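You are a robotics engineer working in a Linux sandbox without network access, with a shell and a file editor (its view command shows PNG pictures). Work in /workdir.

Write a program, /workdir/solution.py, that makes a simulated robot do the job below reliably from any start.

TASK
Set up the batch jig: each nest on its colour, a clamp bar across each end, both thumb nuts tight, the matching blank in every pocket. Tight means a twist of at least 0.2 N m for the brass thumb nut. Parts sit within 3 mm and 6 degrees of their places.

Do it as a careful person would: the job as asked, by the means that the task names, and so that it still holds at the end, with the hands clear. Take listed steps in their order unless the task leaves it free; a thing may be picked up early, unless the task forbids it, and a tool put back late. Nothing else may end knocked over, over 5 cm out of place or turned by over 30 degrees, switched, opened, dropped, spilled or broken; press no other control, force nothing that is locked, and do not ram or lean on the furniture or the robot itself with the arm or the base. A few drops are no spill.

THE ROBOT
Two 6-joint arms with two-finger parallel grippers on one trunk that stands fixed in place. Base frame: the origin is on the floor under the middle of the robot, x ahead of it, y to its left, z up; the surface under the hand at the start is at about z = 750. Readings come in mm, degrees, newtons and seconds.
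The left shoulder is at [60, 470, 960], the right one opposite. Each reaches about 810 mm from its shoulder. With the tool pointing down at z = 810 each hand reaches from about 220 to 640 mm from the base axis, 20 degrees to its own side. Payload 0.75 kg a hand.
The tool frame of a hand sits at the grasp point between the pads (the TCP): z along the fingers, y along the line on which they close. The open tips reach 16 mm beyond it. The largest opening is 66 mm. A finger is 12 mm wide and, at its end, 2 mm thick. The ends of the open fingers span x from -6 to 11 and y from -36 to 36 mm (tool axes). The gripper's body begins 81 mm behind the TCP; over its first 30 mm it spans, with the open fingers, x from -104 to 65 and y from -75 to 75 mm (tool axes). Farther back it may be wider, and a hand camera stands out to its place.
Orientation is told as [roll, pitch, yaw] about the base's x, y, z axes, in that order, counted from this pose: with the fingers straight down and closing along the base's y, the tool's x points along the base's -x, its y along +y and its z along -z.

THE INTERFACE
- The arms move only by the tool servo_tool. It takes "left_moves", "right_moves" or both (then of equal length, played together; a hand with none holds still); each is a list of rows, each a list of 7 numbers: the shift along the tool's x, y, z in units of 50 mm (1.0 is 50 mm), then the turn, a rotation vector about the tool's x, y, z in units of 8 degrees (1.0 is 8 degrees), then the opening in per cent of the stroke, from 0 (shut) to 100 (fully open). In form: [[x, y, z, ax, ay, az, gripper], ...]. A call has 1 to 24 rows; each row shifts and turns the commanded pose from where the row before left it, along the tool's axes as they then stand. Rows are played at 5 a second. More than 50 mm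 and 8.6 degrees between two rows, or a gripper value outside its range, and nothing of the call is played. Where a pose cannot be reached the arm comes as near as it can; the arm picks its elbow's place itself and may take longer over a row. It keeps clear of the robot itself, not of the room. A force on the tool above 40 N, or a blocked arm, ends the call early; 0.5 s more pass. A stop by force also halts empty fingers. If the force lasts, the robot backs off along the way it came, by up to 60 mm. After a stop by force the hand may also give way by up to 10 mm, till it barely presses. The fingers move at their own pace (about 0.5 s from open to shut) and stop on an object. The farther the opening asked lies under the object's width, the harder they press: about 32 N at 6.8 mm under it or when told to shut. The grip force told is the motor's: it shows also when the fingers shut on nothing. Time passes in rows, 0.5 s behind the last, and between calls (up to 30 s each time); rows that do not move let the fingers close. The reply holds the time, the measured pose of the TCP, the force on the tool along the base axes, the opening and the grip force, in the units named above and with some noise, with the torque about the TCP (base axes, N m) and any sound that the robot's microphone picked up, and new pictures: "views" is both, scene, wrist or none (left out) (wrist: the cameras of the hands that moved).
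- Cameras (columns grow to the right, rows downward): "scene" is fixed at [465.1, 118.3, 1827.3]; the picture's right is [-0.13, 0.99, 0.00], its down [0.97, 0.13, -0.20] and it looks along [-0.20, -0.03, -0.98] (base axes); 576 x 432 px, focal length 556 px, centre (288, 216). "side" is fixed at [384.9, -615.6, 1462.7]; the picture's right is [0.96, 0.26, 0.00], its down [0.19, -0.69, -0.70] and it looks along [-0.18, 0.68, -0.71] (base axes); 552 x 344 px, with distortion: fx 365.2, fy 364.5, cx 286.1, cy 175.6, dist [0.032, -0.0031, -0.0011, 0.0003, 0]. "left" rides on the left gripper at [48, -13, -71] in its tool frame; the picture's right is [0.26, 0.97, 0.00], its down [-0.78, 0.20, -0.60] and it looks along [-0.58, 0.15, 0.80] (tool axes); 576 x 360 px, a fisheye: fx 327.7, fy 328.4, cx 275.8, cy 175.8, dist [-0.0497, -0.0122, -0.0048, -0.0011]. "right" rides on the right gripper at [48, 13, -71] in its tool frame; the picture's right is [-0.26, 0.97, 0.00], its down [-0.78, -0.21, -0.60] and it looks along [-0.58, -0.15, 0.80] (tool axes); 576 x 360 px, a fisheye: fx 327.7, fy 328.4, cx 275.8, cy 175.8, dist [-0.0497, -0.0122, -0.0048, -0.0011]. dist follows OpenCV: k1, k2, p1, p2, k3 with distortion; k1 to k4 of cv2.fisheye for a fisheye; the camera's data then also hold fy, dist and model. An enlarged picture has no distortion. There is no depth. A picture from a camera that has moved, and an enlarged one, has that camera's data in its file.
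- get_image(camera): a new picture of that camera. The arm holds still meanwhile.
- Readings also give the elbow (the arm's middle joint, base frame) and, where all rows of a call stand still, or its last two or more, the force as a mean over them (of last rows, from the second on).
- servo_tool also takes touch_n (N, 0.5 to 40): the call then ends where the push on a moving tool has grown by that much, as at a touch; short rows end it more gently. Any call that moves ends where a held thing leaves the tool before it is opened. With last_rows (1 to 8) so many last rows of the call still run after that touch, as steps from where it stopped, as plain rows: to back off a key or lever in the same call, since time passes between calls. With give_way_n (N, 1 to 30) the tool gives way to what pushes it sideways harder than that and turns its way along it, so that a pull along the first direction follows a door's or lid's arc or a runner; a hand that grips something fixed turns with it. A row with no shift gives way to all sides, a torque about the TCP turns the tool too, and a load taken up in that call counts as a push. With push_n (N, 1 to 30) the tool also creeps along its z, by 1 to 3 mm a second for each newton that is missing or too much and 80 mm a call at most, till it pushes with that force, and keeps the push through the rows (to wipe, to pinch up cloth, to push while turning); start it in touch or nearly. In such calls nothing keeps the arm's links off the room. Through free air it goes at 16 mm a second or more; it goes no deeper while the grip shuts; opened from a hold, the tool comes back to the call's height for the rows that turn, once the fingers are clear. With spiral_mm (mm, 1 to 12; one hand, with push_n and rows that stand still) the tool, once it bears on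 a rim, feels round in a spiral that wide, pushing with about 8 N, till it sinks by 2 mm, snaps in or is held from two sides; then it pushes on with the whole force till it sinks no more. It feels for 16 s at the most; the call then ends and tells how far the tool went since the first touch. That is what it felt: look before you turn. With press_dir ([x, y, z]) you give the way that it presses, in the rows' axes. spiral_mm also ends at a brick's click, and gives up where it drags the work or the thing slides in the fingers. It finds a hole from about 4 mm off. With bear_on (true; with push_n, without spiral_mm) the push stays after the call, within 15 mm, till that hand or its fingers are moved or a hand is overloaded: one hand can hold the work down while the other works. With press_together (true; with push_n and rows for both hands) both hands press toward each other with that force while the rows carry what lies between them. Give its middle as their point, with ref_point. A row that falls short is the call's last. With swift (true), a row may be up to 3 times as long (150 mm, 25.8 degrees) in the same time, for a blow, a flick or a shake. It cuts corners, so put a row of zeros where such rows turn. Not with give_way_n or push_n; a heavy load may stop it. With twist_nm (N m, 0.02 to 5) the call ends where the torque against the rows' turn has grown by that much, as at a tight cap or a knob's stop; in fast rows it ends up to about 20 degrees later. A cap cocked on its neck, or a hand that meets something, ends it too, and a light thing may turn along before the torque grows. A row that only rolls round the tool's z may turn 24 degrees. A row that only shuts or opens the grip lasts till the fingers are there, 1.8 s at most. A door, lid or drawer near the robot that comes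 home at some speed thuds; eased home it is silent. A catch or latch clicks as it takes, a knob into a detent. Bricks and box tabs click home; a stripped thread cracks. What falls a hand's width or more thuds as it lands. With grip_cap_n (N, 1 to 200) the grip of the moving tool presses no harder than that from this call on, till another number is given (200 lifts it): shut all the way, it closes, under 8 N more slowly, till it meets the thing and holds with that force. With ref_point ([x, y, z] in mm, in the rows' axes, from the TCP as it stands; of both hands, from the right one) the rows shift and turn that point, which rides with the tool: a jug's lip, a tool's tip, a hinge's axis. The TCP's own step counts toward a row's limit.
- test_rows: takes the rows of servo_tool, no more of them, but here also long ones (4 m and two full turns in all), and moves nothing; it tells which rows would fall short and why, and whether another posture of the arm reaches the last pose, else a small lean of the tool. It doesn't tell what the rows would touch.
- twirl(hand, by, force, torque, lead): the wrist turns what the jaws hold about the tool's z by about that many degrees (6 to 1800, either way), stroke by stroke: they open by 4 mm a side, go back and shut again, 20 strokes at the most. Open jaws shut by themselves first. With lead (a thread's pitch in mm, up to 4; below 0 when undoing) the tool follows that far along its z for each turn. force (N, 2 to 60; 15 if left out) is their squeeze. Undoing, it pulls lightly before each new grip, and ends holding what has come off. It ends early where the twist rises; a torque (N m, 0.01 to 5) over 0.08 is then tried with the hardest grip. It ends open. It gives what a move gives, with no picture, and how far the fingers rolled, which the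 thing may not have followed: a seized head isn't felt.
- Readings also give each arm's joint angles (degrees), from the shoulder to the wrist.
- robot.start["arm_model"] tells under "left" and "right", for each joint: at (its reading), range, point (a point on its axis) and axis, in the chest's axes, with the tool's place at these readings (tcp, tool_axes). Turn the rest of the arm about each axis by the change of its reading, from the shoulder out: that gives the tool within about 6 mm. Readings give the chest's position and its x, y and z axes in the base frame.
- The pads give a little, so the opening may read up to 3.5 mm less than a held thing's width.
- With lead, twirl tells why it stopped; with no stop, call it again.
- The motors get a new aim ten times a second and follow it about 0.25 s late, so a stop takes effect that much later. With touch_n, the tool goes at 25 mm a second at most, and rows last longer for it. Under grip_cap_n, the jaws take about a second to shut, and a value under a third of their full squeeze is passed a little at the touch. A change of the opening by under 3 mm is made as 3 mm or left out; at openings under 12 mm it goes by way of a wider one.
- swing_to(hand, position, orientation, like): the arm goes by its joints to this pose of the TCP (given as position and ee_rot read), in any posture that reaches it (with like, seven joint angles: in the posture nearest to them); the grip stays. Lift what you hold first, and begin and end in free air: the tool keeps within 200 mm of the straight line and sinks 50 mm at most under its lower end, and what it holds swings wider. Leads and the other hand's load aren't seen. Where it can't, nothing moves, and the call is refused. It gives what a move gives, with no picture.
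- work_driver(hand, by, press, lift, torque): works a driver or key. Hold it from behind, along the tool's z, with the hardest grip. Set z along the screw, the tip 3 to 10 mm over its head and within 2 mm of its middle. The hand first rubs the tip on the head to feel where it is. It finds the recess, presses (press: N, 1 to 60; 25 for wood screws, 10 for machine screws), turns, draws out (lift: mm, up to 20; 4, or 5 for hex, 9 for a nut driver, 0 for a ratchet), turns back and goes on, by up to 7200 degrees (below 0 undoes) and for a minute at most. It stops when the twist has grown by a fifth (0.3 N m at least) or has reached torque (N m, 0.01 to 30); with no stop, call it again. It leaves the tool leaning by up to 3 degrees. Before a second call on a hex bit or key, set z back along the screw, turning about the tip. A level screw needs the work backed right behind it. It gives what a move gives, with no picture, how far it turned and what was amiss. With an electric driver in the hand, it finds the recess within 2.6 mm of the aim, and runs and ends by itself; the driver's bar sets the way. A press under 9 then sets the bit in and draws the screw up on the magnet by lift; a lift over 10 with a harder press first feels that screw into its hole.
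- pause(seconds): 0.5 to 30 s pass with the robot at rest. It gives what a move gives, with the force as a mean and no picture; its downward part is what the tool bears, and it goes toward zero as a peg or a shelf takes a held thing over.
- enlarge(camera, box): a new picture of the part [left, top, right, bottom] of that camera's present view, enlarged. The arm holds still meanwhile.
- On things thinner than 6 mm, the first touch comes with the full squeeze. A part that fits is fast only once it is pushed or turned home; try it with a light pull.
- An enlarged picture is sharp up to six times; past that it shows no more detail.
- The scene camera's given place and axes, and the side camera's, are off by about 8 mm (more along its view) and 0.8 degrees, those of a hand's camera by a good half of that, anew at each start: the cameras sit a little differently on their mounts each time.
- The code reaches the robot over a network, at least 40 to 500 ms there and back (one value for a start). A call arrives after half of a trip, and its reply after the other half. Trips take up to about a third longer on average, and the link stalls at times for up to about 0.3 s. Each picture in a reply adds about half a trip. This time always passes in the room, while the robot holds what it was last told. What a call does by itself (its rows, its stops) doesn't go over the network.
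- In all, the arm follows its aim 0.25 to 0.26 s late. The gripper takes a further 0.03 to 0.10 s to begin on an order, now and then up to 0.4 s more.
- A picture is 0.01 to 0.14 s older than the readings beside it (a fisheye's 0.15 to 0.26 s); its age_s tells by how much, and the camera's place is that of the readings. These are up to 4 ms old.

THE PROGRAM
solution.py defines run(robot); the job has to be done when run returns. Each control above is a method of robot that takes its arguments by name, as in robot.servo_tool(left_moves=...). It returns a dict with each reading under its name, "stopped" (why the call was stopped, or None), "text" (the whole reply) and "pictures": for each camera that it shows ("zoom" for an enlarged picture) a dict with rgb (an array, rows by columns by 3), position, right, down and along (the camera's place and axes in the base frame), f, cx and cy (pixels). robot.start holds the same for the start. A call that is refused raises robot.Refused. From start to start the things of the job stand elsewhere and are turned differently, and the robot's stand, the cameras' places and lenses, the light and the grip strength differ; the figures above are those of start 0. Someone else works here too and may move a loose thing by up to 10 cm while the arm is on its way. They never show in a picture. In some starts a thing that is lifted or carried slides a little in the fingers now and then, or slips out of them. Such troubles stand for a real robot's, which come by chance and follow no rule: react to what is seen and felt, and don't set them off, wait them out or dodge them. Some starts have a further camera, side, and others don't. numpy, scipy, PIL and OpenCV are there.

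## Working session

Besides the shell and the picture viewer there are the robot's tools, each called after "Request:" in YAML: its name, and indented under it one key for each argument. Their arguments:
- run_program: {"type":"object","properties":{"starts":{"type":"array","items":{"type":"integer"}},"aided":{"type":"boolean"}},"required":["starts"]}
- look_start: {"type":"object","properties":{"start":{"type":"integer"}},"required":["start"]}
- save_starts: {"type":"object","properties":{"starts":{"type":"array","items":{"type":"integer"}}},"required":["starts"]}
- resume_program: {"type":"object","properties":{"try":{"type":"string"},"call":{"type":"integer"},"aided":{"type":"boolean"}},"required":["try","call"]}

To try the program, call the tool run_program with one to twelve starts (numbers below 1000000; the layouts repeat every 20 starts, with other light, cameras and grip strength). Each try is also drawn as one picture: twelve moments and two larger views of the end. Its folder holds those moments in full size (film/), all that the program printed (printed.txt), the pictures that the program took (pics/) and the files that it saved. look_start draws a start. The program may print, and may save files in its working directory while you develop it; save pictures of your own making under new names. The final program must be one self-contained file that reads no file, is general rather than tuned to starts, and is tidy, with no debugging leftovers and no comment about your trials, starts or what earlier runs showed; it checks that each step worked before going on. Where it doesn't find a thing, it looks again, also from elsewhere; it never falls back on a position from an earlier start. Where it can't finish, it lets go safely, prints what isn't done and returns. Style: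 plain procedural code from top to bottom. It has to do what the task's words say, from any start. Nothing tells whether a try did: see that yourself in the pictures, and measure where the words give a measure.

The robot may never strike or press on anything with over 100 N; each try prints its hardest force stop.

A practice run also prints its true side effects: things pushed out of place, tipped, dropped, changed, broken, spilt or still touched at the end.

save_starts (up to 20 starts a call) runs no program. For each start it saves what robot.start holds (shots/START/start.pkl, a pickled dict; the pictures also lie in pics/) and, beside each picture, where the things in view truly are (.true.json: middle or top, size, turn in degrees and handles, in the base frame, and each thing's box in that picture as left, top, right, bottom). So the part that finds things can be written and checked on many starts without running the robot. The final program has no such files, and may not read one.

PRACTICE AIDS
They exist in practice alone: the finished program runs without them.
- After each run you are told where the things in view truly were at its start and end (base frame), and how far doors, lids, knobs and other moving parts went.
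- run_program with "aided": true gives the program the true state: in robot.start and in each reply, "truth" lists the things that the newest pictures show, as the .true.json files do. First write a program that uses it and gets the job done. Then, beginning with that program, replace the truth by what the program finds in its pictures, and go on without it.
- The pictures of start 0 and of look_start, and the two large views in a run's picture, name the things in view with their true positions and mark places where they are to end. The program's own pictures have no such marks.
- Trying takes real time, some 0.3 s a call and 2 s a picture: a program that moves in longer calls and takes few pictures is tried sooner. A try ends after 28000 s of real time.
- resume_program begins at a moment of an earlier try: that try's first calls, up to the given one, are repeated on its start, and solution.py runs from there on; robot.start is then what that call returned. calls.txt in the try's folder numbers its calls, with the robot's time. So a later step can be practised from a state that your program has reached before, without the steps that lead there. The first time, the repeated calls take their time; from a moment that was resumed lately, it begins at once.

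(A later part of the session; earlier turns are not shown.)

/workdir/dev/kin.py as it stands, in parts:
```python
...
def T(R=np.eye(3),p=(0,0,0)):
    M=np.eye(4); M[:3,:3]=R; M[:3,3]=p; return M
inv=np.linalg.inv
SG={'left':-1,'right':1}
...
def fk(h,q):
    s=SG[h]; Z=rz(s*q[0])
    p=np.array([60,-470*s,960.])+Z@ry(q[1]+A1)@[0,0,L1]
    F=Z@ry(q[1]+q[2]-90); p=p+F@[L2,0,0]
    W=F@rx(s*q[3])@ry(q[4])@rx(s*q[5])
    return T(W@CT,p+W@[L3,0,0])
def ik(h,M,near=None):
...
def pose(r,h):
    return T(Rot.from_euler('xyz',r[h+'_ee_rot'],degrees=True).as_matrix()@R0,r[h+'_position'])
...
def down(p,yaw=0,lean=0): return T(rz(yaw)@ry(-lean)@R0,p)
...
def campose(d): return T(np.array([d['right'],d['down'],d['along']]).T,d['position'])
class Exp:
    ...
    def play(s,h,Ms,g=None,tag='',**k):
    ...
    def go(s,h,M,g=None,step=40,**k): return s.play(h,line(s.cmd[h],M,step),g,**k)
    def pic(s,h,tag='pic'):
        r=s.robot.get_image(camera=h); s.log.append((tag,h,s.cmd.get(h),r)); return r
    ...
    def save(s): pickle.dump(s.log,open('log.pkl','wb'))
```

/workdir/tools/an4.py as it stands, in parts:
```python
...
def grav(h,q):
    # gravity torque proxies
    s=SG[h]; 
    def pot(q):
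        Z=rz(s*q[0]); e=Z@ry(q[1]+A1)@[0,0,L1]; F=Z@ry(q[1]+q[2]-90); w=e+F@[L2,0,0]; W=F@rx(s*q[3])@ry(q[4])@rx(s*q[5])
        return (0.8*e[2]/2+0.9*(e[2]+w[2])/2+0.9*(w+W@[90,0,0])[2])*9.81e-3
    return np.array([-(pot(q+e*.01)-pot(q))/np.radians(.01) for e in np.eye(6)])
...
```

```bash
cd /workdir; cat > tools/an5.py <<'E'
import sys; sys.path.insert(0,'/workdir/dev')
from vis0 import *
from scipy.optimize import least_squares
np.set_printoptions(precision=2,suppress=True,linewidth=200)
exec(open('tools/an4.py').read().split('for f in sys')[0].split('linewidth=200)')[1])
def ex(x): return T(Rot.from_rotvec(np.radians(x[3:6])).as_matrix(),x[:3])
for f in sys.argv[1:]:
    D=pickle.load(open(f+'/fits.pkl','rb'))
    for h in SG:
        S=[d for d in D if d['h']==h and d['n']>150 and d['s']<.3]
        X=[inv(d['read'])@d['C'] for d in S]
        A=np.vstack([np.c_[d['read'][:3,:3],np.eye(3)] for d in S]); b=np.hstack([d['C'][:3,3]-d['read'][:3,3] for d in S]); x=np.linalg.lstsq(A,b,rcond=None)[0]
        print(f,h,'he',x[:3],'bias',x[3:],'res',(A@x-b).reshape(-1,3).std(0))
        HE=T(Rot.from_matrix([x[:3,:3] for x in X]).mean().as_matrix(),x[:3]); B=T(p=-x[3:])
        Q=[ik(h,d['C']@inv(HE)) for d in S]; G=[grav(h,q) for q in Q]
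        Sh=T(p=(60,-470*SG[h],960))
        def res(x,mode):
            out=[]
            for d,q,g in zip(S,Q,G):
                dq=x[:6]+(x[12:18]*g if mode&1 else 0)
                C=Sh@ex(np.r_[x[18:21],x[21:24]*(mode>>1&1)])@inv(Sh)@fk(h,q+dq)@ex(x[6:12])@HE
                M=d['M'].copy()
                if mode&4: M[:3,3]+=M[:3,2]*12; M[:3,3]*=1+x[24]/100; M[:3,3]-=M[:3,2]*12
                Ct=d['JW']@inv(M)
                A=C@inv(HE);B=Ct@inv(HE)
                out.append(np.r_[A[:3,3]-B[:3,3],3*Rot.from_matrix(A[:3,:3]@B[:3,:3].T).as_rotvec(degrees=True)])
            return np.array(out)
        for mode in (0,1,2,4,7):
            r=least_squares(lambda x:np.r_[res(x,mode).ravel(),x*.02],np.zeros(25),loss='soft_l1'); R=res(r.x,mode)
            print('  mode',mode,'rms',np.sqrt((R**2).mean(0))/[1,1,1,3,3,3],'dq',r.x[:6],'cam',r.x[6:12],'base',r.x[18:24],'sag',r.x[13:17],'sc',r.x[24].round(2))
E
python3 tools/an5.py runs/005_start7 runs/005_start11 runs/005_start4
```

```text
runs/005_start7 left he [ 48.04 -12.74 -70.71] bias [ 1.24 -0.16  0.74] res [0.2  0.19 0.41]
  mode 0 rms [0.49 0.97 0.51 0.21 0.14 0.08] dq [-1.41 -0.38  0.19  4.72  0.96 -1.64] cam [-3.03  2.46  0.69 -0.54  0.46  1.65] base [ 3.51  3.96 -3.8   0.    0.    0.  ] sag [-0. -0.  0. -0.] sc 0.0
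  mode 1 rms [0.51 0.94 0.46 0.18 0.14 0.08] dq [-1.39 -0.59  1.37  4.73  1.05 -1.63] cam [-3.08  2.46 -0.73 -0.53  0.47  1.63] base [ 3.61  3.89 -5.76  0.    0.    0.  ] sag [ 0.02 -0.31 -0.58 -0.34] sc 0.0
  mode 2 rms [0.51 0.97 0.48 0.17 0.15 0.08] dq [-0.73  0.25  0.17  4.65  0.93 -1.64] cam [-3.01  2.48  0.47 -0.54  0.51  1.64] base [ 3.3   3.92 -3.92 -0.52 -0.34  0.67] sag [-0. -0.  0. -0.] sc 0.0
  mode 4 rms [0.51 0.95 0.49 0.21 0.14 0.08] dq [-1.41 -0.38  0.19  4.72  0.96 -1.65] cam [-3.28  2.52  1.49 -0.54  0.46  1.64] base [ 3.49  3.91 -3.76  0.    0.    0.  ] sag [ 0. -0.  0. -0.] sc -0.34
  mode 7 rms [0.52 0.94 0.38 0.18 0.15 0.07] dq [-0.7  -0.63  1.28  4.65  1.06 -1.63] cam [-3.28  2.53 -0.07 -0.54  0.47  1.64] base [ 3.47  3.74 -5.77 -0.04  0.1   0.7 ] sag [ 0.02 -0.29 -0.6  -0.31] sc -0.28
runs/005_start7 right he [ 48.   12.7 -71. ] bias [ 0.09  1.14 -0.25] res [0.24 0.24 0.4 ]
  mode 0 rms [0.39 1.   0.39 0.14 0.13 0.06] dq [ 0.21  0.41 -0.06 -1.68  1.91  0.31] cam [-2.23  4.43 -0.    0.1  -0.11  0.34] base [ 5.41  0.41 -1.3   0.    0.    0.  ] sag [ 0. -0.  0. -0.] sc 0.0
  mode 1 rms [0.39 1.   0.38 0.14 0.13 0.06] dq [ 0.19  0.61  0.06 -1.67  1.89  0.32] cam [-2.24  4.43 -0.52  0.09 -0.1   0.32] base [ 5.15  0.23 -1.32  0.    0.    0.  ] sag [-0.01 -0.06 -0.33  0.07] sc 0.0
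  mode 2 rms [0.38 0.99 0.4  0.13 0.13 0.06] dq [ 0.11  0.69 -0.05 -1.6   1.88  0.33] cam [-2.24  4.5  -0.15  0.08 -0.09  0.35] base [ 5.81  0.09 -1.32  0.15 -0.26  0.13] sag [-0.  0. -0. -0.] sc 0.0
  mode 4 rms [0.4  1.   0.39 0.14 0.13 0.06] dq [ 0.21  0.41 -0.06 -1.69  1.91  0.33] cam [-2.27  4.43  0.11  0.1  -0.11  0.33] base [ 5.43  0.42 -1.31 -0.    0.    0.  ] sag [ 0. -0. -0.  0.] sc -0.05
  mode 7 rms [0.36 0.99 0.38 0.14 0.12 0.06] dq [ 0.13  0.35  0.35 -1.58  1.92  0.34] cam [-2.29  4.51 -0.68  0.08 -0.11  0.34] base [ 5.68 -0.06 -1.61 -0.24  0.03  0.11] sag [-0.01 -0.13 -0.45  0.  ] sc 0.0
runs/005_start11 left he [ 48.05 -12.76 -70.78] bias [-1.1  -0.98  0.84] res [0.2  0.18 0.19]
  mode 0 rms [0.25 0.72 0.42 0.13 0.07 0.07] dq [-1.15 -0.34  0.3   4.38  0.38  1.1 ] cam [ 2.32  5.15  0.27 -0.23  0.13 -1.09] base [ 4.72  5.14 -3.18  0.    0.    0.  ] sag [-0.  0.  0. -0.] sc 0.0
  mode 1 rms [0.25 0.71 0.42 0.09 0.09 0.06] dq [-1.11 -0.75  0.96  4.39  0.48  1.11] cam [ 2.31  5.13 -0.8  -0.23  0.15 -1.12] base [ 5.28  5.1  -5.15  0.    0.    0.  ] sag [ 0.03 -0.16 -0.31 -0.31] sc 0.0
  mode 2 rms [0.27 0.76 0.3  0.11 0.09 0.06] dq [-0.62  0.05  0.18  4.28  0.35  1.07] cam [ 2.29  5.25  0.33 -0.25  0.16 -1.05] base [ 3.69  4.83 -2.44 -0.27 -0.07  0.61] sag [-0. -0.  0.  0.] sc 0.0
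  mode 4 rms [0.26 0.71 0.41 0.13 0.07 0.07] dq [-1.14 -0.38  0.33  4.37  0.38  1.11] cam [ 2.05  5.18  1.03 -0.23  0.13 -1.09] base [ 4.9   5.1  -3.35 -0.    0.    0.  ] sag [-0.  0.  0.  0.] sc -0.36
  mode 7 rms [0.26 0.71 0.25 0.11 0.09 0.05] dq [-0.56 -1.22  0.79  4.27  0.54  1.11] cam [ 2.02  5.27 -0.4  -0.26  0.14 -1.11] base [ 4.82  4.78 -5.5   0.24  0.46  0.58] sag [ 0.04 -0.14 -0.71 -0.3 ] sc -0.38
runs/005_start11 right he [ 48.04  12.79 -70.89] bias [ 0.97 -0.81 -0.15] res [0.13 0.16 0.19]
  mode 0 rms [0.6  0.97 1.43 0.14 0.17 0.13] dq [-0.58  0.08 -0.48  2.96 -0.22  0.91] cam [ 0.52  2.22 -3.71 -0.45 -0.49  0.91] base [-0.51 -3.24 -1.88  0.    0.    0.  ] sag [ 0. -0. -0. -0.] sc 0.0
  mode 1 rms [0.57 0.97 1.42 0.14 0.17 0.12] dq [-0.58 -1.34  1.22  2.97 -0.08  0.92] cam [ 0.59  2.23 -4.41 -0.44 -0.47  0.89] base [ 0.19 -2.37 -4.97  0.    0.    0.  ] sag [ 0.11 -0.38  0.01  0.15] sc 0.0
  mode 2 rms [0.45 1.   0.52 0.12 0.17 0.08] dq [-0.43 -0.   -0.55  2.42 -0.13  0.77] cam [ 0.55  1.68 -3.88 -0.33 -0.52  0.77] base [-3.54 -0.6  -2.54  0.44  0.64 -0.44] sag [ 0. -0. -0. -0.] sc 0.0
  mode 4 rms [0.63 0.94 1.41 0.14 0.17 0.13] dq [-0.57  0.01 -0.41  2.96 -0.22  0.92] cam [ 0.03  2.13 -2.55 -0.45 -0.49  0.91] base [-0.28 -3.03 -2.19  0.    0.    0.  ] sag [-0. -0.  0.  0.] sc -0.54
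  mode 7 rms [0.44 0.97 0.48 0.11 0.16 0.07] dq [-0.42 -1.58  0.06  2.45  0.07  0.78] cam [ 0.16  1.63 -4.26 -0.32 -0.51  0.75] base [-2.6   0.51 -6.25 -0.    1.   -0.45] sag [ 0.07 -0.1  -0.53 -0.27] sc -0.52
runs/005_start4 left he [ 47.21 -12.51 -69.57] bias [ 0.64 -1.4   1.  ] res [0.18 0.21 0.49]
  mode 0 rms [0.64 1.36 2.38 0.34 0.38 0.14] dq [-0.3  -0.52 -0.06  0.99 -3.14  0.24] cam [  9.53   0.26 -11.68   0.28  -0.16  -0.25] base [-13.07  -0.55  -7.42   0.     0.     0.  ] sag [-0. -0. -0. -0.] sc 0.0
  mode 1 rms [0.61 1.24 1.99 0.28 0.33 0.14] dq [-0.35  0.51 -2.71  1.04 -3.5   0.2 ] cam [ 9.71  0.4  -9.81  0.21 -0.12 -0.2 ] base [-13.26  -0.8   -3.27   0.     0.     0.  ] sag [-0.12  0.78  0.93  0.27] sc 0.0
  mode 2 rms [0.69 1.28 1.94 0.33 0.36 0.06] dq [-0.19 -1.63 -0.08  0.49 -2.94  0.26] cam [  9.5    0.53 -11.41   0.18  -0.15  -0.22] base [-14.26  -2.01  -8.1    0.34   1.13   0.21] sag [ 0.  0. -0. -0.] sc 0.0
  mode 4 rms [0.66 1.32 2.38 0.34 0.38 0.14] dq [-0.29 -0.55 -0.01  0.99 -3.16  0.24] cam [  9.17   0.33 -10.72   0.28  -0.16  -0.27] base [-12.9   -0.54  -7.39   0.     0.     0.  ] sag [-0. -0. -0.  0.] sc -0.39
  mode 7 rms [0.69 1.15 1.69 0.28 0.33 0.08] dq [-0.16  0.08 -1.93  0.53 -3.38  0.27] cam [ 8.49  0.8  -6.23  0.15 -0.08 -0.26] base [-13.57  -1.55  -3.77  -0.44   0.41   0.19] sag [-0.08  0.6   0.96  0.45] sc -1.34
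runs/005_start4 right he [ 48.03  12.74 -70.73] bias [ 1.04  0.58 -0.04] res [0.12 0.19 0.29]
  mode 0 rms [0.55 0.91 1.24 0.11 0.15 0.1 ] dq [ 0.31 -0.53  0.29  0.24  0.13 -0.18] cam [-1.37 -1.39 -5.49  0.32  0.55 -0.19] base [ 3.14 -1.34 -5.11  0.    0.    0.  ] sag [-0. -0. -0.  0.] sc 0.0
  mode 1 rms [0.56 0.91 1.22 0.11 0.16 0.1 ] dq [ 0.32 -0.82  1.6   0.23  0.17 -0.19] cam [-1.41 -1.39 -5.55  0.32  0.54 -0.17] base [ 3.24 -1.34 -5.43  0.    0.    0.  ] sag [ 0.03 -0.33  0.02 -0.01] sc 0.0
  mode 2 rms [0.52 0.98 0.6  0.11 0.13 0.07] dq [ 0.08 -0.58  0.14 -0.14  0.13 -0.3 ] cam [-1.39 -1.71 -5.17  0.39  0.53 -0.27] base [ 0.48 -0.46 -3.87  0.07  0.57  0.03] sag [ 0.  0.  0. -0.] sc 0.0
  mode 4 rms [0.56 0.9  1.24 0.11 0.15 0.1 ] dq [ 0.32 -0.53  0.3   0.23  0.13 -0.19] cam [-1.52 -1.39 -5.09  0.32  0.55 -0.17] base [ 3.21 -1.31 -5.17  0.    0.    0.  ] sag [ 0.  0.  0. -0.] sc -0.19
  mode 7 rms [0.51 0.97 0.58 0.1  0.13 0.07] dq [ 0.09 -1.69  0.62 -0.14  0.26 -0.27] cam [-1.57 -1.71 -6.18  0.38  0.51 -0.28] base [ 0.9  -0.06 -5.98 -0.62  0.97  0.04] sag [ 0.03 -0.12 -0.68 -0.28] sc -0.18
```

```bash
cd /workdir; cat > tools/an6.py <<'E'
import sys; sys.path.insert(0,'/workdir/dev')
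from vis0 import *
from scipy.optimize import least_squares
np.set_printoptions(precision=2,suppress=True,linewidth=220)
exec(open('tools/an4.py').read().split('for f in sys')[0].split('linewidth=200)')[1])
def ex(x): return T(Rot.from_rotvec(np.radians(x[3:6])).as_matrix(),x[:3])
for f,h in (('runs/005_start4','left'),('runs/005_start11','right'),('runs/005_start7','right')):
        D=pickle.load(open(f+'/fits.pkl','rb'))
        S=[d for d in D if d['h']==h and d['n']>150 and d['s']<.3]
        X=[inv(d['read'])@d['C'] for d in S]
        HE=T(Rot.from_matrix([x[:3,:3] for x in X]).mean().as_matrix(),[48,12.74*SG[h],-70.8])
        Q=[ik(h,d['C']@inv(HE)) for d in S]; G=[grav(h,q) for q in Q]
        def res(x):
            out=[]
            for d,q,g in zip(S,Q,G):
                C=T(p=x[12:15])@fk(h,q+x[:6])@ex(x[6:12])@HE
                Ct=d['JW']@inv(d['M'])
                A=C@inv(HE);B=Ct@inv(HE)
                out.append(np.r_[A[:3,3]-B[:3,3],3*Rot.from_matrix(A[:3,:3]@B[:3,:3].T).as_rotvec(degrees=True)])
            return np.array(out)
        r=least_squares(lambda x:np.r_[res(x).ravel(),x*.02],np.zeros(15),loss='soft_l1'); x=r.x; R=res(x)
        print(f,h,x)
        for k,(d,q,g) in enumerate(zip(S,Q,G)):
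            B=T(p=-x[12:15])@d['JW']@inv(d['M'])@inv(HE)@inv(ex(x[6:12]))
            print(np.round(q).astype(int),'dq',ik(h,B)-q-x[:6],'g',g[1:5],'dir',np.sign(q-Q[k-1]).astype(int),'cmderr',q-ik(h,d['cmd']))
E
python3 tools/an6.py
```

```text
runs/005_start4 left [ -0.29  -0.5   -0.08   0.99  -3.14   0.26   9.55   0.27 -11.71   0.28  -0.15  -0.24 -13.07  -0.53  -7.37]
[  44   24   79    4   71 -149] dq [-0.17 -0.25  0.4   0.17 -0.32 -0.28] g [ 7.73  3.95 -0.05  0.08] dir [ 1 -1  1 -1  1 -1] cmderr [-0.08 -0.29  0.42  0.19  0.02  0.45]
[  53   41   58  -14   83 -124] dq [-0.12 -0.3   0.51  0.09 -0.32 -0.01] g [ 9.14  3.89  0.19 -0.04] dir [ 1  1 -1 -1  1  1] cmderr [-0.25  0.04 -0.24  0.68  0.28 -0.36]
[  37   36   68   11   77 -107] dq [-0.12 -0.34  0.75  0.05 -0.53 -0.22] g [ 8.68  3.87 -0.14 -0.01] dir [-1 -1  1  1 -1  1] cmderr [ 0.44  1.71 -1.41  0.07  0.78  0.08]
[  51   18  103  -14   46 -105] dq [-0.34  0.02 -0.1   0.72 -0.15 -0.92] g [6.8  3.6  0.12 0.16] dir [ 1 -1  1 -1 -1  1] cmderr [-0.    1.25 -0.95  0.29  0.4  -0.15]
[  57   26   87  -16   68 -104] dq [-0.31 -0.02 -0.11  0.44 -0.09 -0.58] g [ 7.63  3.67  0.19 -0.02] dir [ 1  1 -1 -1  1  1] cmderr [-0.01 -0.29  0.26  0.49 -0.06 -0.23]
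[  30   32   75   20   82 -102] dq [ 0.07  0.23  0.02 -0.07 -0.03  0.  ] g [ 8.23  3.68 -0.25 -0.13] dir [-1  1 -1  1  1  1] cmderr [ 0.23  0.03 -0.1   0.48  0.33  0.3 ]
[ 50  29  71  -4  77 -82] dq [-0.16  0.38 -0.45  0.31  0.51 -0.17] g [8.25 3.96 0.05 0.04] dir [ 1 -1 -1 -1 -1  1] cmderr [ 0.11  1.4  -0.53  0.39  0.15 -0.19]
[ 53  22  93  -7  54 -81] dq [-0.06  0.31 -0.53  0.34  0.22 -0.34] g [7.39 3.75 0.08 0.14] dir [ 1 -1  1 -1 -1  1] cmderr [ 0.    1.41 -1.24  0.26  0.8   0.12]
[ 52  41  66 -12  77 -79] dq [-0.16 -0.09  0.28  0.26 -0.21 -0.19] g [ 8.98  3.75  0.16 -0.06] dir [-1  1 -1 -1  1  1] cmderr [ 0.33  0.43 -1.02  0.55  0.75 -0.54]
[ 49  21  91   0  58 -76] dq [ 0.01  0.28 -0.45  0.09  0.24 -0.11] g [ 7.34  3.82 -0.    0.14] dir [-1 -1  1  1 -1  1] cmderr [ 0.37  1.41 -1.14 -0.09  0.6  -0.09]
[ 35  26  76  13  83 -71] dq [ 0.04  0.04  0.1  -0.07 -0.12  0.08] g [ 7.79  3.82 -0.18 -0.07] dir [-1  1 -1  1  1  1] cmderr [ 0.28 -0.13  0.16  0.36  0.1  -0.23]
[ 47  14  95  -6  65 -64] dq [ 0.16  0.1  -0.17 -0.23 -0.05  0.21] g [6.68 3.83 0.08 0.07] dir [ 1 -1  1 -1 -1  1] cmderr [-0.17  0.95 -0.7   0.71  0.08 -0.63]
[ 50  29  68  -2  83 -51] dq [ 0.04 -0.13  0.26 -0.11 -0.22  0.16] g [ 8.23  3.93  0.03 -0.01] dir [ 1  1 -1  1  1  1] cmderr [-0.1   0.11 -0.26 -0.02  0.33  0.1 ]
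[ 45  27  88   5  62 -38] dq [ 0.02  0.02  0.07  0.06 -0.12 -0.05] g [ 7.72  3.63 -0.06  0.03] dir [-1 -1  1  1 -1  1] cmderr [ 0.31  1.35 -1.05  0.25  0.49 -0.18]
[ 54  16 112  -6  33  -2] dq [-0.11  0.   -0.22  0.96  0.15 -0.99] g [6.38 3.37 0.03 0.25] dir [ 1 -1  1 -1 -1  1] cmderr [-0.32  1.06 -0.97  0.89  0.39 -0.88]
[ 56  38  70 -15  74  18] dq [-0.03 -0.11  0.12  0.14 -0.05 -0.03] g [ 8.74  3.77  0.19 -0.03] dir [ 1  1 -1 -1  1  1] cmderr [-0.31 -0.24  0.16  0.27 -0.08 -0.28]
[ 61  21 105 -25  43  31] dq [-0.07 -0.11 -0.16  0.64 -0.01 -0.62] g [6.9  3.37 0.19 0.1 ] dir [ 1 -1  1 -1 -1  1] cmderr [-0.37  1.13 -1.13  0.55  0.51 -0.75]
[37 36 63 15 93 43] dq [-0.15 -0.05  0.31 -0.06  0.08 -0.24] g [ 8.59  3.78 -0.21 -0.15] dir [-1  1 -1  1  1  1] cmderr [ 0.19 -0.09 -0.07  0.1   0.21 -0.11]
[ 65  32  86 -18  61  50] dq [ 0.01 -0.15 -0.12  0.32  0.16 -0.26] g [ 8.08  3.52  0.19 -0.01] dir [ 1 -1  1 -1 -1  1] cmderr [-0.14  1.49 -1.13  0.17  0.55 -0.3 ]
[42 24 93 16 57 68] dq [-0.05  0.24 -0.28  0.08  0.38 -0.21] g [ 7.46  3.62 -0.16  0.06] dir [-1 -1  1  1 -1  1] cmderr [ 0.21  1.22 -0.76  0.18  0.21 -0.1 ]
[ 68  30  78 -20  73  77] dq [-0.17 -0.05 -0.52  0.62  0.68 -0.48] g [ 8.17  3.78  0.25 -0.03] dir [ 1  1 -1 -1  1  1] cmderr [-0.11  0.16 -0.38  0.1   0.26 -0.31]
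[45 37 53 11 93 88] dq [-0.16 -0.22  0.57  0.01 -0.05 -0.13] g [ 8.85  3.92 -0.16 -0.05] dir [-1  1 -1  1  1  1] cmderr [-0.02  0.21 -0.2   0.19  0.2  -0.28]
[ 79  32  79 -29  80  93] dq [-0.05 -0.11 -0.83  0.57  0.83 -0.44] g [ 8.12  3.61  0.35 -0.16] dir [ 1 -1  1 -1 -1  1] cmderr [-0.17  1.32 -0.79 -0.05  0.24 -0.03]
[ 40  35  76  20  67 102] dq [-0.1   0.16  0.04  0.16  0.19 -0.28] g [ 8.52  3.73 -0.23  0.01] dir [-1  1 -1  1 -1  1] cmderr [ 0.27 -0.1  -0.35 -0.08  0.24 -0.12]
[ 53  62  23   5 107 122] dq [ 0.08 -1.17  0.44  0.03 -1.18  0.25] g [10.13  3.8  -0.06 -0.16] dir [ 1  1 -1 -1  1  1] cmderr [-0.09  1.75 -3.95  0.19  1.64 -0.1 ]
[ 51  10 104   6  48 137] dq [-0.36  0.26  0.22  0.69  0.74 -0.78] g [ 6.3   3.87 -0.06  0.24] dir [-1 -1  1  1 -1  1] cmderr [ 0.3   0.87  0.63  0.14 -0.05 -0.09]
[ 51  50  30   8 103 142] dq [ 0.18  0.62 -1.79 -0.21  0.81  0.47] g [ 9.66  3.86 -0.1  -0.05] dir [ 1  1 -1  1  1  1] cmderr [-0.22  0.59 -2.35  0.17  0.91  0.02]
[ 35  25  78  23  66 143] dq [ 0.12 -0.07 -0.04 -0.26  0.09  0.03] g [ 7.92  4.03 -0.28  0.13] dir [-1 -1  1  1 -1  1] cmderr [ 0.05  1.05 -0.04  0.4  -0.13 -0.06]
runs/005_start11 right [-0.58  0.08 -0.48  2.96 -0.22  0.91  0.51  2.23 -3.71 -0.45 -0.49  0.91 -0.51 -3.24 -1.89]
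[  31   51   50   28   71 -103] dq [ 0.02 -0.31  1.02  0.26 -0.8  -0.67] g [ 9.86  4.01 -0.35  0.07] dir [-1  1  1  1 -1 -1] cmderr [-0.33  0.18 -0.09 -0.2   0.62  0.33]
[ 51  53  46 -10  67 -90] dq [-0.1  -0.11  0.33  0.14 -0.45 -0.11] g [10.06  4.13  0.13  0.19] dir [ 1  1 -1 -1 -1  1] cmderr [-0.38  0.28 -0.48  0.16  0.53 -0.89]
[ 39  44  52  13  69 -78] dq [-0.    0.39 -0.31  0.25 -0.1  -0.15] g [ 9.6   4.17 -0.17  0.2 ] dir [-1 -1  1  1  1  1] cmderr [ 0.02  1.98 -1.51 -0.27  0.74 -0.31]
[ 38  37  74  25  49 -78] dq [ 0.25  0.45 -0.48  0.13 -0.07 -0.08] g [ 8.91  3.99 -0.24  0.22] dir [-1 -1  1  1 -1  1] cmderr [ 0.13  1.52 -0.78 -0.42  0.58 -0.36]
[ 46  58  24  -2  91 -71] dq [-0.03  1.8  -3.41  0.15  1.73  0.15] g [10.22  4.03  0.02  0.09] dir [ 1  1 -1 -1  1  1] cmderr [-0.43  1.19 -2.11  0.19  1.32 -0.69]
[ 33  48  53  22  69 -51] dq [-0.08 -0.44  1.45  0.44 -1.13 -0.84] g [ 9.74  4.04 -0.27  0.11] dir [-1 -1  1  1 -1  1] cmderr [ 0.1   1.8  -1.31 -0.52  0.7   0.01]
[ 53  49  39 -11  86 -45] dq [ 0.15  0.19 -0.16 -0.25 -0.15  0.26] g [9.77 4.06 0.15 0.09] dir [ 1  1 -1 -1  1  1] cmderr [-0.12  1.56 -0.67 -0.11  0.53 -0.61]
[ 53  48  39 -10  84 -42] dq [ 0.08  0.52 -0.92 -0.14  0.39  0.11] g [9.78 4.08 0.14 0.11] dir [-1 -1  1  1 -1  1] cmderr [ 0.22  2.07 -1.49 -0.44  0.81 -0.73]
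[ 38  35  77  18  47 -40] dq [ 0.03 -0.07  0.6   0.18 -0.63 -0.48] g [ 8.74  3.96 -0.16  0.25] dir [-1 -1  1  1 -1  1] cmderr [ 0.04  1.53 -0.94 -0.4   0.48 -0.26]
[ 46  58  29   6  91 -37] dq [-0.1  -0.48  1.12  0.14 -0.68 -0.13] g [10.18  3.99 -0.09  0.02] dir [ 1  1 -1 -1  1  1] cmderr [-0.2   0.72 -1.18 -0.34  0.84 -0.34]
[56 31 80 -9 47 -4] dq [-0.25 -0.22  0.01  0.65  0.15 -0.7 ] g [8.44 4.03 0.09 0.3 ] dir [ 1 -1  1 -1 -1  1] cmderr [-0.36  1.53 -0.74 -0.03  0.53 -0.68]
[43 50 47 14 80 14] dq [-0.13  0.16 -0.21  0.3   0.35 -0.05] g [ 9.78  4.   -0.19  0.05] dir [-1  1 -1  1  1  1] cmderr [ 0.05  0.12 -0.07 -0.49  0.37 -0.49]
[50 35 78 -7 45 15] dq [-0.16 -0.09  0.24  0.44 -0.21 -0.53] g [8.73 3.94 0.06 0.29] dir [ 1 -1  1 -1 -1  1] cmderr [-0.29  1.48 -0.71  0.01  0.47 -0.42]
[ 53  31  81 -11  45  20] dq [-0.19 -0.13  0.13  0.48 -0.08 -0.59] g [8.47 4.   0.1  0.3 ] dir [ 1 -1  1 -1 -1  1] cmderr [-0.21  1.42 -0.54 -0.1  -0.03 -0.3 ]
[52 33 67 -2 66 29] dq [-0.16 -0.15  0.14  0.29  0.03 -0.25] g [8.71 4.08 0.02 0.18] dir [-1  1 -1  1  1  1] cmderr [ 0.18 -0.28  0.81 -0.27 -0.22 -0.6 ]
[ 57  39  59 -12  67  36] dq [-0.1   0.08 -0.43  0.17  0.47 -0.11] g [9.19 4.14 0.15 0.2 ] dir [ 1  1 -1 -1  1  1] cmderr [-0.06  0.14 -0.03 -0.27  0.36 -0.58]
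[ 57  35  77 -13  42  44] dq [ 0.02 -0.05 -0.1   0.07  0.12 -0.07] g [8.82 4.04 0.11 0.34] dir [-1 -1  1 -1 -1  1] cmderr [ 0.06  1.69 -0.87 -0.29  0.7  -0.5 ]
[56 29 89 -9 38 46] dq [ 0.09 -0.16  0.11  0.14 -0.   -0.13] g [8.09 3.83 0.07 0.31] dir [-1 -1  1  1 -1  1] cmderr [ 0.02  1.26 -0.33 -0.6   0.13 -0.29]
[ 69  44  59 -28  70  55] dq [-0.08 -0.46  0.27  0.25 -0.05 -0.25] g [9.39 3.98 0.34 0.06] dir [ 1  1 -1 -1  1  1] cmderr [-0.17 -0.1   0.65 -0.2  -0.11 -0.35]
[43 46 51 17 75 66] dq [-0.06 -0.2   0.55  0.2  -0.28 -0.32] g [ 9.63  4.06 -0.22  0.11] dir [-1  1 -1  1  1  1] cmderr [-0.02  0.3  -0.42 -0.43  0.63 -0.29]
[ 61  47  58 -25  55  75] dq [ 0.06  0.17 -0.49 -0.04  0.4   0.01] g [9.75 4.11 0.27 0.22] dir [ 1  1  1 -1 -1  1] cmderr [-0.32 -0.1  -0.6   0.12  0.45 -0.58]
[ 62  51  39 -19  81  84] dq [-0.01  0.5  -1.22  0.07  0.95 -0.07] g [9.97 4.1  0.26 0.12] dir [ 1  1 -1  1  1  1] cmderr [-0.28  0.09  0.24 -0.42  0.18 -0.65]
[ 66  52  37 -20  78  84] dq [-0.04  0.37 -1.31  0.19  1.2  -0.18] g [10.06  4.15  0.26  0.16] dir [ 1  1 -1 -1 -1  1] cmderr [-0.04  0.46 -0.61 -0.17  0.41 -0.7 ]
[ 64  42  67 -28  57  91] dq [ 0.07  0.11 -0.44  0.06  0.4  -0.06] g [9.26 3.98 0.3  0.14] dir [-1 -1  1 -1 -1  1] cmderr [-0.01  1.42 -0.24 -0.32  0.03 -0.38]
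[ 68  48  57 -31  68  98] dq [ 0.07  0.21 -0.82  0.19  0.7  -0.19] g [9.65 3.97 0.37 0.06] dir [ 1  1 -1 -1  1  1] cmderr [ 0.08 -0.16  0.74 -0.18 -0.07 -0.7 ]
[ 47  46  57   4  54 135] dq [ 0.   -0.04  0.31  0.14 -0.33 -0.14] g [ 9.74  4.16 -0.04  0.3 ] dir [-1 -1  1  1 -1  1] cmderr [-0.03  1.95 -1.28 -0.26  1.06 -0.55]
[ 58  47  39  -7  78 149] dq [-0.14  0.59 -1.29  0.21  0.92 -0.05] g [9.8  4.18 0.1  0.22] dir [ 1  1 -1 -1  1  1] cmderr [ 0.08  0.4  -0.42 -0.3   0.75 -0.38]
[ 50  47  38  -3  73 159] dq [-0.22 -0.14  0.35  0.2  -0.2  -0.07] g [9.89 4.25 0.04 0.29] dir [-1  1 -1  1 -1  1] cmderr [ 0.03  0.78 -1.37 -0.34  1.44 -0.47]
runs/005_start7 right [ 0.21  0.41 -0.06 -1.68  1.91  0.33 -2.23  4.43 -0.01  0.1  -0.11  0.32  5.41  0.41 -1.29]
[  56   48   43   -2   70 -153] dq [ 0.03 -0.14  0.27 -0.07 -0.13  0.09] g [9.91 4.22 0.02 0.25] dir [ 1  1 -1  1  1 -1] cmderr [-0.11  1.3  -2.31 -0.58  1.6   0.38]
[  56   51   46   -7   72 -139] dq [ 0.07  0.13 -0.25 -0.22  0.12  0.13] g [9.93 4.09 0.1  0.15] dir [ 1  1  1 -1  1  1] cmderr [-0.14  0.27 -0.93 -0.63  0.31 -0.17]
[  45   53   33   10   87 -129] dq [ 0.11 -0.13  0.08 -0.28  0.03  0.18] g [ 9.99  4.06 -0.14  0.1 ] dir [-1  1 -1  1  1  1] cmderr [ 0.23  1.73 -3.04 -0.68  1.74  0.05]
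[  60   64   25  -18   85 -128] dq [-0.03 -0.69  1.32 -0.05 -0.65  0.21] g [10.44  4.05  0.24  0.07] dir [ 1  1 -1 -1 -1  1] cmderr [-0.01  2.65 -4.6  -0.19  2.46 -0.65]
[  35   43   68   30   62 -105] dq [-0.02 -0.05  0.06  0.12 -0.17 -0.03] g [ 9.18  3.83 -0.32  0.05] dir [-1 -1  1  1 -1  1] cmderr [ 0.19  2.09 -1.26 -0.71  0.58  0.04]
[ 55  45  61 -13  61 -83] dq [-0.05 -0.06  0.15 -0.05 -0.13 -0.05] g [9.49 4.01 0.15 0.17] dir [ 1  1 -1 -1 -1  1] cmderr [-0.03  0.49 -0.59 -0.38  0.71 -0.06]
[ 42  30  87  26  43 -76] dq [ 0.23  0.39 -0.65 -0.2   0.17  0.4 ] g [ 8.21  3.86 -0.21  0.23] dir [-1 -1  1  1 -1  1] cmderr [ 0.22  1.67 -1.01 -0.85  0.67  0.18]
[ 36  37  71  23  60 -51] dq [-0.   -0.01 -0.04  0.04 -0.05  0.05] g [ 8.88  3.93 -0.25  0.12] dir [-1  1 -1 -1  1  1] cmderr [ 0.25  0.28 -0.23 -0.3   0.41  0.04]
[ 58  39  54 -12  80 -39] dq [ 0.24  0.61 -1.04 -0.24  0.63  0.11] g [9.16 4.06 0.16 0.09] dir [ 1  1 -1 -1  1  1] cmderr [-0.22  1.22 -1.79  0.07  1.07 -0.56]
[ 42  28  90  17  41 -37] dq [-0.1  -0.03  0.18  0.3  -0.28 -0.33] g [ 8.    3.8  -0.13  0.26] dir [-1 -1  1  1 -1  1] cmderr [ 0.32  1.51 -0.56 -0.73  0.19  0.13]
[ 57  38  56 -11  78 -36] dq [ 0.2   0.39 -0.55 -0.19  0.16  0.12] g [9.06 4.08 0.15 0.11] dir [ 1  1 -1 -1  1  1] cmderr [-0.15  0.36 -0.47 -0.39  0.63 -0.16]
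[ 45  53  26   5  98 -33] dq [-0.14 -2.27  4.55  0.27 -2.59 -0.2 ] g [ 9.9   3.94 -0.06  0.04] dir [-1  1 -1  1  1  1] cmderr [ 0.16  2.42 -4.78 -0.37  2.89 -0.09]
[ 55  61  29  -7  85 -26] dq [ 0.15  0.9  -1.72 -0.22  0.89  0.07] g [10.33  4.03  0.1   0.06] dir [ 1  1  1 -1 -1  1] cmderr [-0.3   1.43 -2.36 -0.05  1.75 -0.87]
[ 49  61  28   3  89 -25] dq [-0.02 -0.64  1.28  0.05 -0.78 -0.01] g [10.29  4.01 -0.04  0.04] dir [-1 -1 -1  1  1  1] cmderr [ 0.02  2.83 -3.36 -0.37  2.04  0.02]
[ 55  44  45  -4  89 -23] dq [-0.22  0.35 -0.78  0.36  0.61 -0.32] g [9.41 4.   0.06 0.03] dir [ 1 -1  1 -1  1  1] cmderr [-0.16  2.85 -2.7  -0.19  1.47 -0.44]
[ 61  26  88 -13  45   4] dq [-0.23 -0.27  0.36  0.55 -0.18 -0.62] g [7.94 3.93 0.11 0.28] dir [ 1 -1  1 -1 -1  1] cmderr [-0.37  1.71 -0.65 -0.41  0.28 -0.08]
[59 50 40 -4 80 30] dq [-0.02  0.08 -0.22  0.08  0.12 -0.05] g [9.9  4.11 0.05 0.14] dir [-1  1 -1  1  1  1] cmderr [ 0.4   0.89 -1.1  -0.61  0.79 -0.42]
[57 29 76 -3 62 35] dq [-0.06 -0.07  0.03  0.16  0.13 -0.08] g [8.28 3.99 0.04 0.17] dir [-1 -1  1  1 -1  1] cmderr [ 0.4   1.81 -0.71 -0.56  0.06 -0.27]
[ 61  25  96 -15  36  56] dq [-0.01 -0.1   0.21  0.02 -0.12  0.  ] g [7.61 3.71 0.1  0.28] dir [ 1 -1  1 -1 -1  1] cmderr [ 0.19  1.64 -0.56 -1.25  0.48  1.11]
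[ 74  41  66 -29  70  61] dq [ 0.05  0.06 -0.02 -0.09  0.12  0.03] g [9.08 3.89 0.35 0.02] dir [ 1  1 -1 -1  1  1] cmderr [-0.22  0.47  0.32 -0.42 -0.15 -0.04]
[ 61  47  42 -11  84  71] dq [ 0.06  0.24 -0.53 -0.05  0.34 -0.07] g [9.67 4.08 0.16 0.11] dir [-1  1 -1  1  1  1] cmderr [ 0.18  1.32 -1.79 -0.66  1.23 -0.55]
[49 46 47 18 79 72] dq [-0.01  0.29 -0.66  0.02  0.48  0.22] g [ 9.65  4.07 -0.24  0.1 ] dir [-1 -1  1  1 -1  1] cmderr [ 0.02  1.55 -0.86 -0.67  0.23 -0.31]
[ 66  45  67 -28  53  82] dq [-0.    0.04  0.06 -0.13 -0.05  0.05] g [9.38 3.92 0.28 0.16] dir [ 1 -1  1 -1 -1  1] cmderr [-0.3   1.95 -0.86  0.03  0.51 -0.63]
[ 60  60  26 -13  89  90] dq [ 0.11  0.07 -0.05 -0.26  0.07  0.08] g [10.27  4.02  0.18  0.06] dir [-1  1 -1  1  1  1] cmderr [ 0.22  0.85 -0.99 -0.51  0.62 -0.65]
[ 66  46  51 -20  76  91] dq [ 0.05  0.16 -0.3  -0.1   0.25 -0.06] g [9.6  4.03 0.26 0.08] dir [ 1 -1  1 -1 -1  1] cmderr [-0.11  2.23 -0.58 -0.37 -0.33 -0.14]
[ 43  45  42  21  82 135] dq [ 0.05  0.04 -0.1  -0.06  0.03  0.19] g [ 9.61  4.11 -0.29  0.14] dir [-1 -1 -1  1  1  1] cmderr [ 0.16  1.15 -1.41 -0.43  1.03  0.13]
[ 63  41  52  -9  72 155] dq [-0.06 -0.21  0.43 -0.01 -0.27 -0.08] g [9.4  4.16 0.12 0.19] dir [ 1 -1  1 -1 -1  1] cmderr [-0.15  2.52 -1.63 -0.47  0.75 -0.32]
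[ 54  39  56  -5  65 164] dq [-0.02  0.    0.07 -0.02 -0.11 -0.02] g [9.29 4.24 0.06 0.28] dir [-1 -1  1  1 -1  1] cmderr [ 0.01  1.8  -0.54 -0.43  0.39 -0.38]
```

```bash
cd /workdir; cat > dev/e3.py <<'E'
def run(robot):
    e=Exp(robot)
    e.go('right',down([250,-400,1000]))
    h='left'
    for p in ([430,200,860],[450,120,830],[450,120,860]):
        e.go(h,down(p),tag='go')
        for k in range(30): e.pic(h,'hold'); time.sleep(.2)
    q0=ik(h,e.cmd[h])
    for j in (4,2,0):
        st=[.07,.1,.1,.1,.1,.1][j]
        for k in list(range(1,16))+list(range(14,-1,-1)):
            q=q0.copy(); q[j]+=k*st
            e.play(h,[fk(h,q)],tag='hyst%d'%j); e.pic(h,'hp%d'%j)
    e.save()
E
cat dev/kin.py dev/e3.py > solution.py
cat > tools/an1.py <<'E'
import sys; sys.path.insert(0,'/workdir/dev')
from kin import *
np.set_printoptions(precision=2,suppress=True,linewidth=200)
L=pickle.load(open(sys.argv[1],'rb'))
h='left'
X=[inv(pose(L[i][3],h))@campose(L[i+1][3]['pictures'][h]) for i in range(len(L)-1) if L[i][0].startswith('hyst')]
P=np.array([x[:3,3] for x in X]); print(P.mean(0),P.std(0))
HE=T(Rot.from_matrix([x[:3,:3] for x in X]).mean().as_matrix(),P.mean(0))
k=0
for i,(tag,hh,cmd,r) in enumerate(L):
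    if tag=='go': print('go',r['clock'],pose(r,h)[:3,3]-cmd[:3,3],ik(h,pose(r,h))-ik(h,cmd)); q0=ik(h,cmd)
    if tag=='hold' and i%2 or tag.startswith('hp'):
        M=campose(r['pictures'][h])@inv(HE); print(tag,M[:3,3]-cmd[:3,3],ik(h,M)-q0,(ik(h,cmd)-q0).sum().round(2))
E
```

```text
(no output)
```

Request:
run_program:
  starts: [20]
  aided: true

```text
start 20: the program ran to its end; ended at 137 s after 274 calls; force stops 0; side effects: none; picture: runs/006_start20/film.png
truly, at the start (base frame, mm): jig plate middle [440.0, 190.0, 771.0], turned -90.0 degrees; red nest middle [387.0, 433.0, 755.0], turned 2.0 degrees; brass seal middle [340.0, 32.0, 762.0], turned 48.0 degrees; brass seal middle [305.0, -242.0, 762.0], turned -84.0 degrees; brass seal middle [451.0, -235.0, 762.0], turned 89.0 degrees; blue nest middle [427.0, 521.0, 755.0], turned -4.0 degrees; aluminium cube middle [340.0, -122.0, 762.0], turned -159.0 degrees; aluminium cube middle [355.0, -295.0, 762.0], turned -92.0 degrees; aluminium cube middle [315.0, -173.0, 762.0], turned 86.0 degrees; green nest middle [404.0, 363.0, 755.0], turned -3.0 degrees; copper hexagon middle [394.0, 3.0, 762.0], turned -178.0 degrees; copper hexagon middle [343.0, -38.0, 762.0], turned -83.0 degrees; copper hexagon middle [444.0, 15.0, 762.0], turned 176.0 degrees; clamp bar middle [467.0, -120.0, 755.0], turned 15.0 degrees; clamp bar middle [453.0, -178.0, 755.0], turned 6.0 degrees; brass thumb nut middle [325.0, 114.0, 760.0], turned -112.0 degrees
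truly, at the end (base frame, mm): jig plate middle [440.0, 190.0, 771.0], turned -90.0 degrees; red nest middle [387.0, 433.0, 755.0], turned 2.0 degrees; brass seal middle [340.0, 32.0, 762.0], turned 48.0 degrees; brass seal middle [305.0, -242.0, 762.0], turned -84.0 degrees; brass seal middle [451.0, -235.0, 762.0], turned 89.0 degrees; blue nest middle [427.0, 521.0, 755.0], turned -4.0 degrees; aluminium cube middle [340.0, -122.0, 762.0], turned -159.0 degrees; aluminium cube middle [355.0, -295.0, 762.0], turned -92.0 degrees; aluminium cube middle [315.0, -173.0, 762.0], turned 86.0 degrees; green nest middle [404.0, 363.0, 755.0], turned -3.0 degrees; copper hexagon middle [394.0, 3.0, 762.0], turned -178.0 degrees; copper hexagon middle [343.0, -38.0, 762.0], turned -83.0 degrees; copper hexagon middle [444.0, 15.0, 762.0], turned 176.0 degrees; clamp bar middle [467.0, -120.0, 755.0], turned 15.0 degrees; clamp bar middle [453.0, -178.0, 755.0], turned 6.0 degrees; brass thumb nut middle [325.0, 114.0, 760.0], turned -112.0 degrees
```

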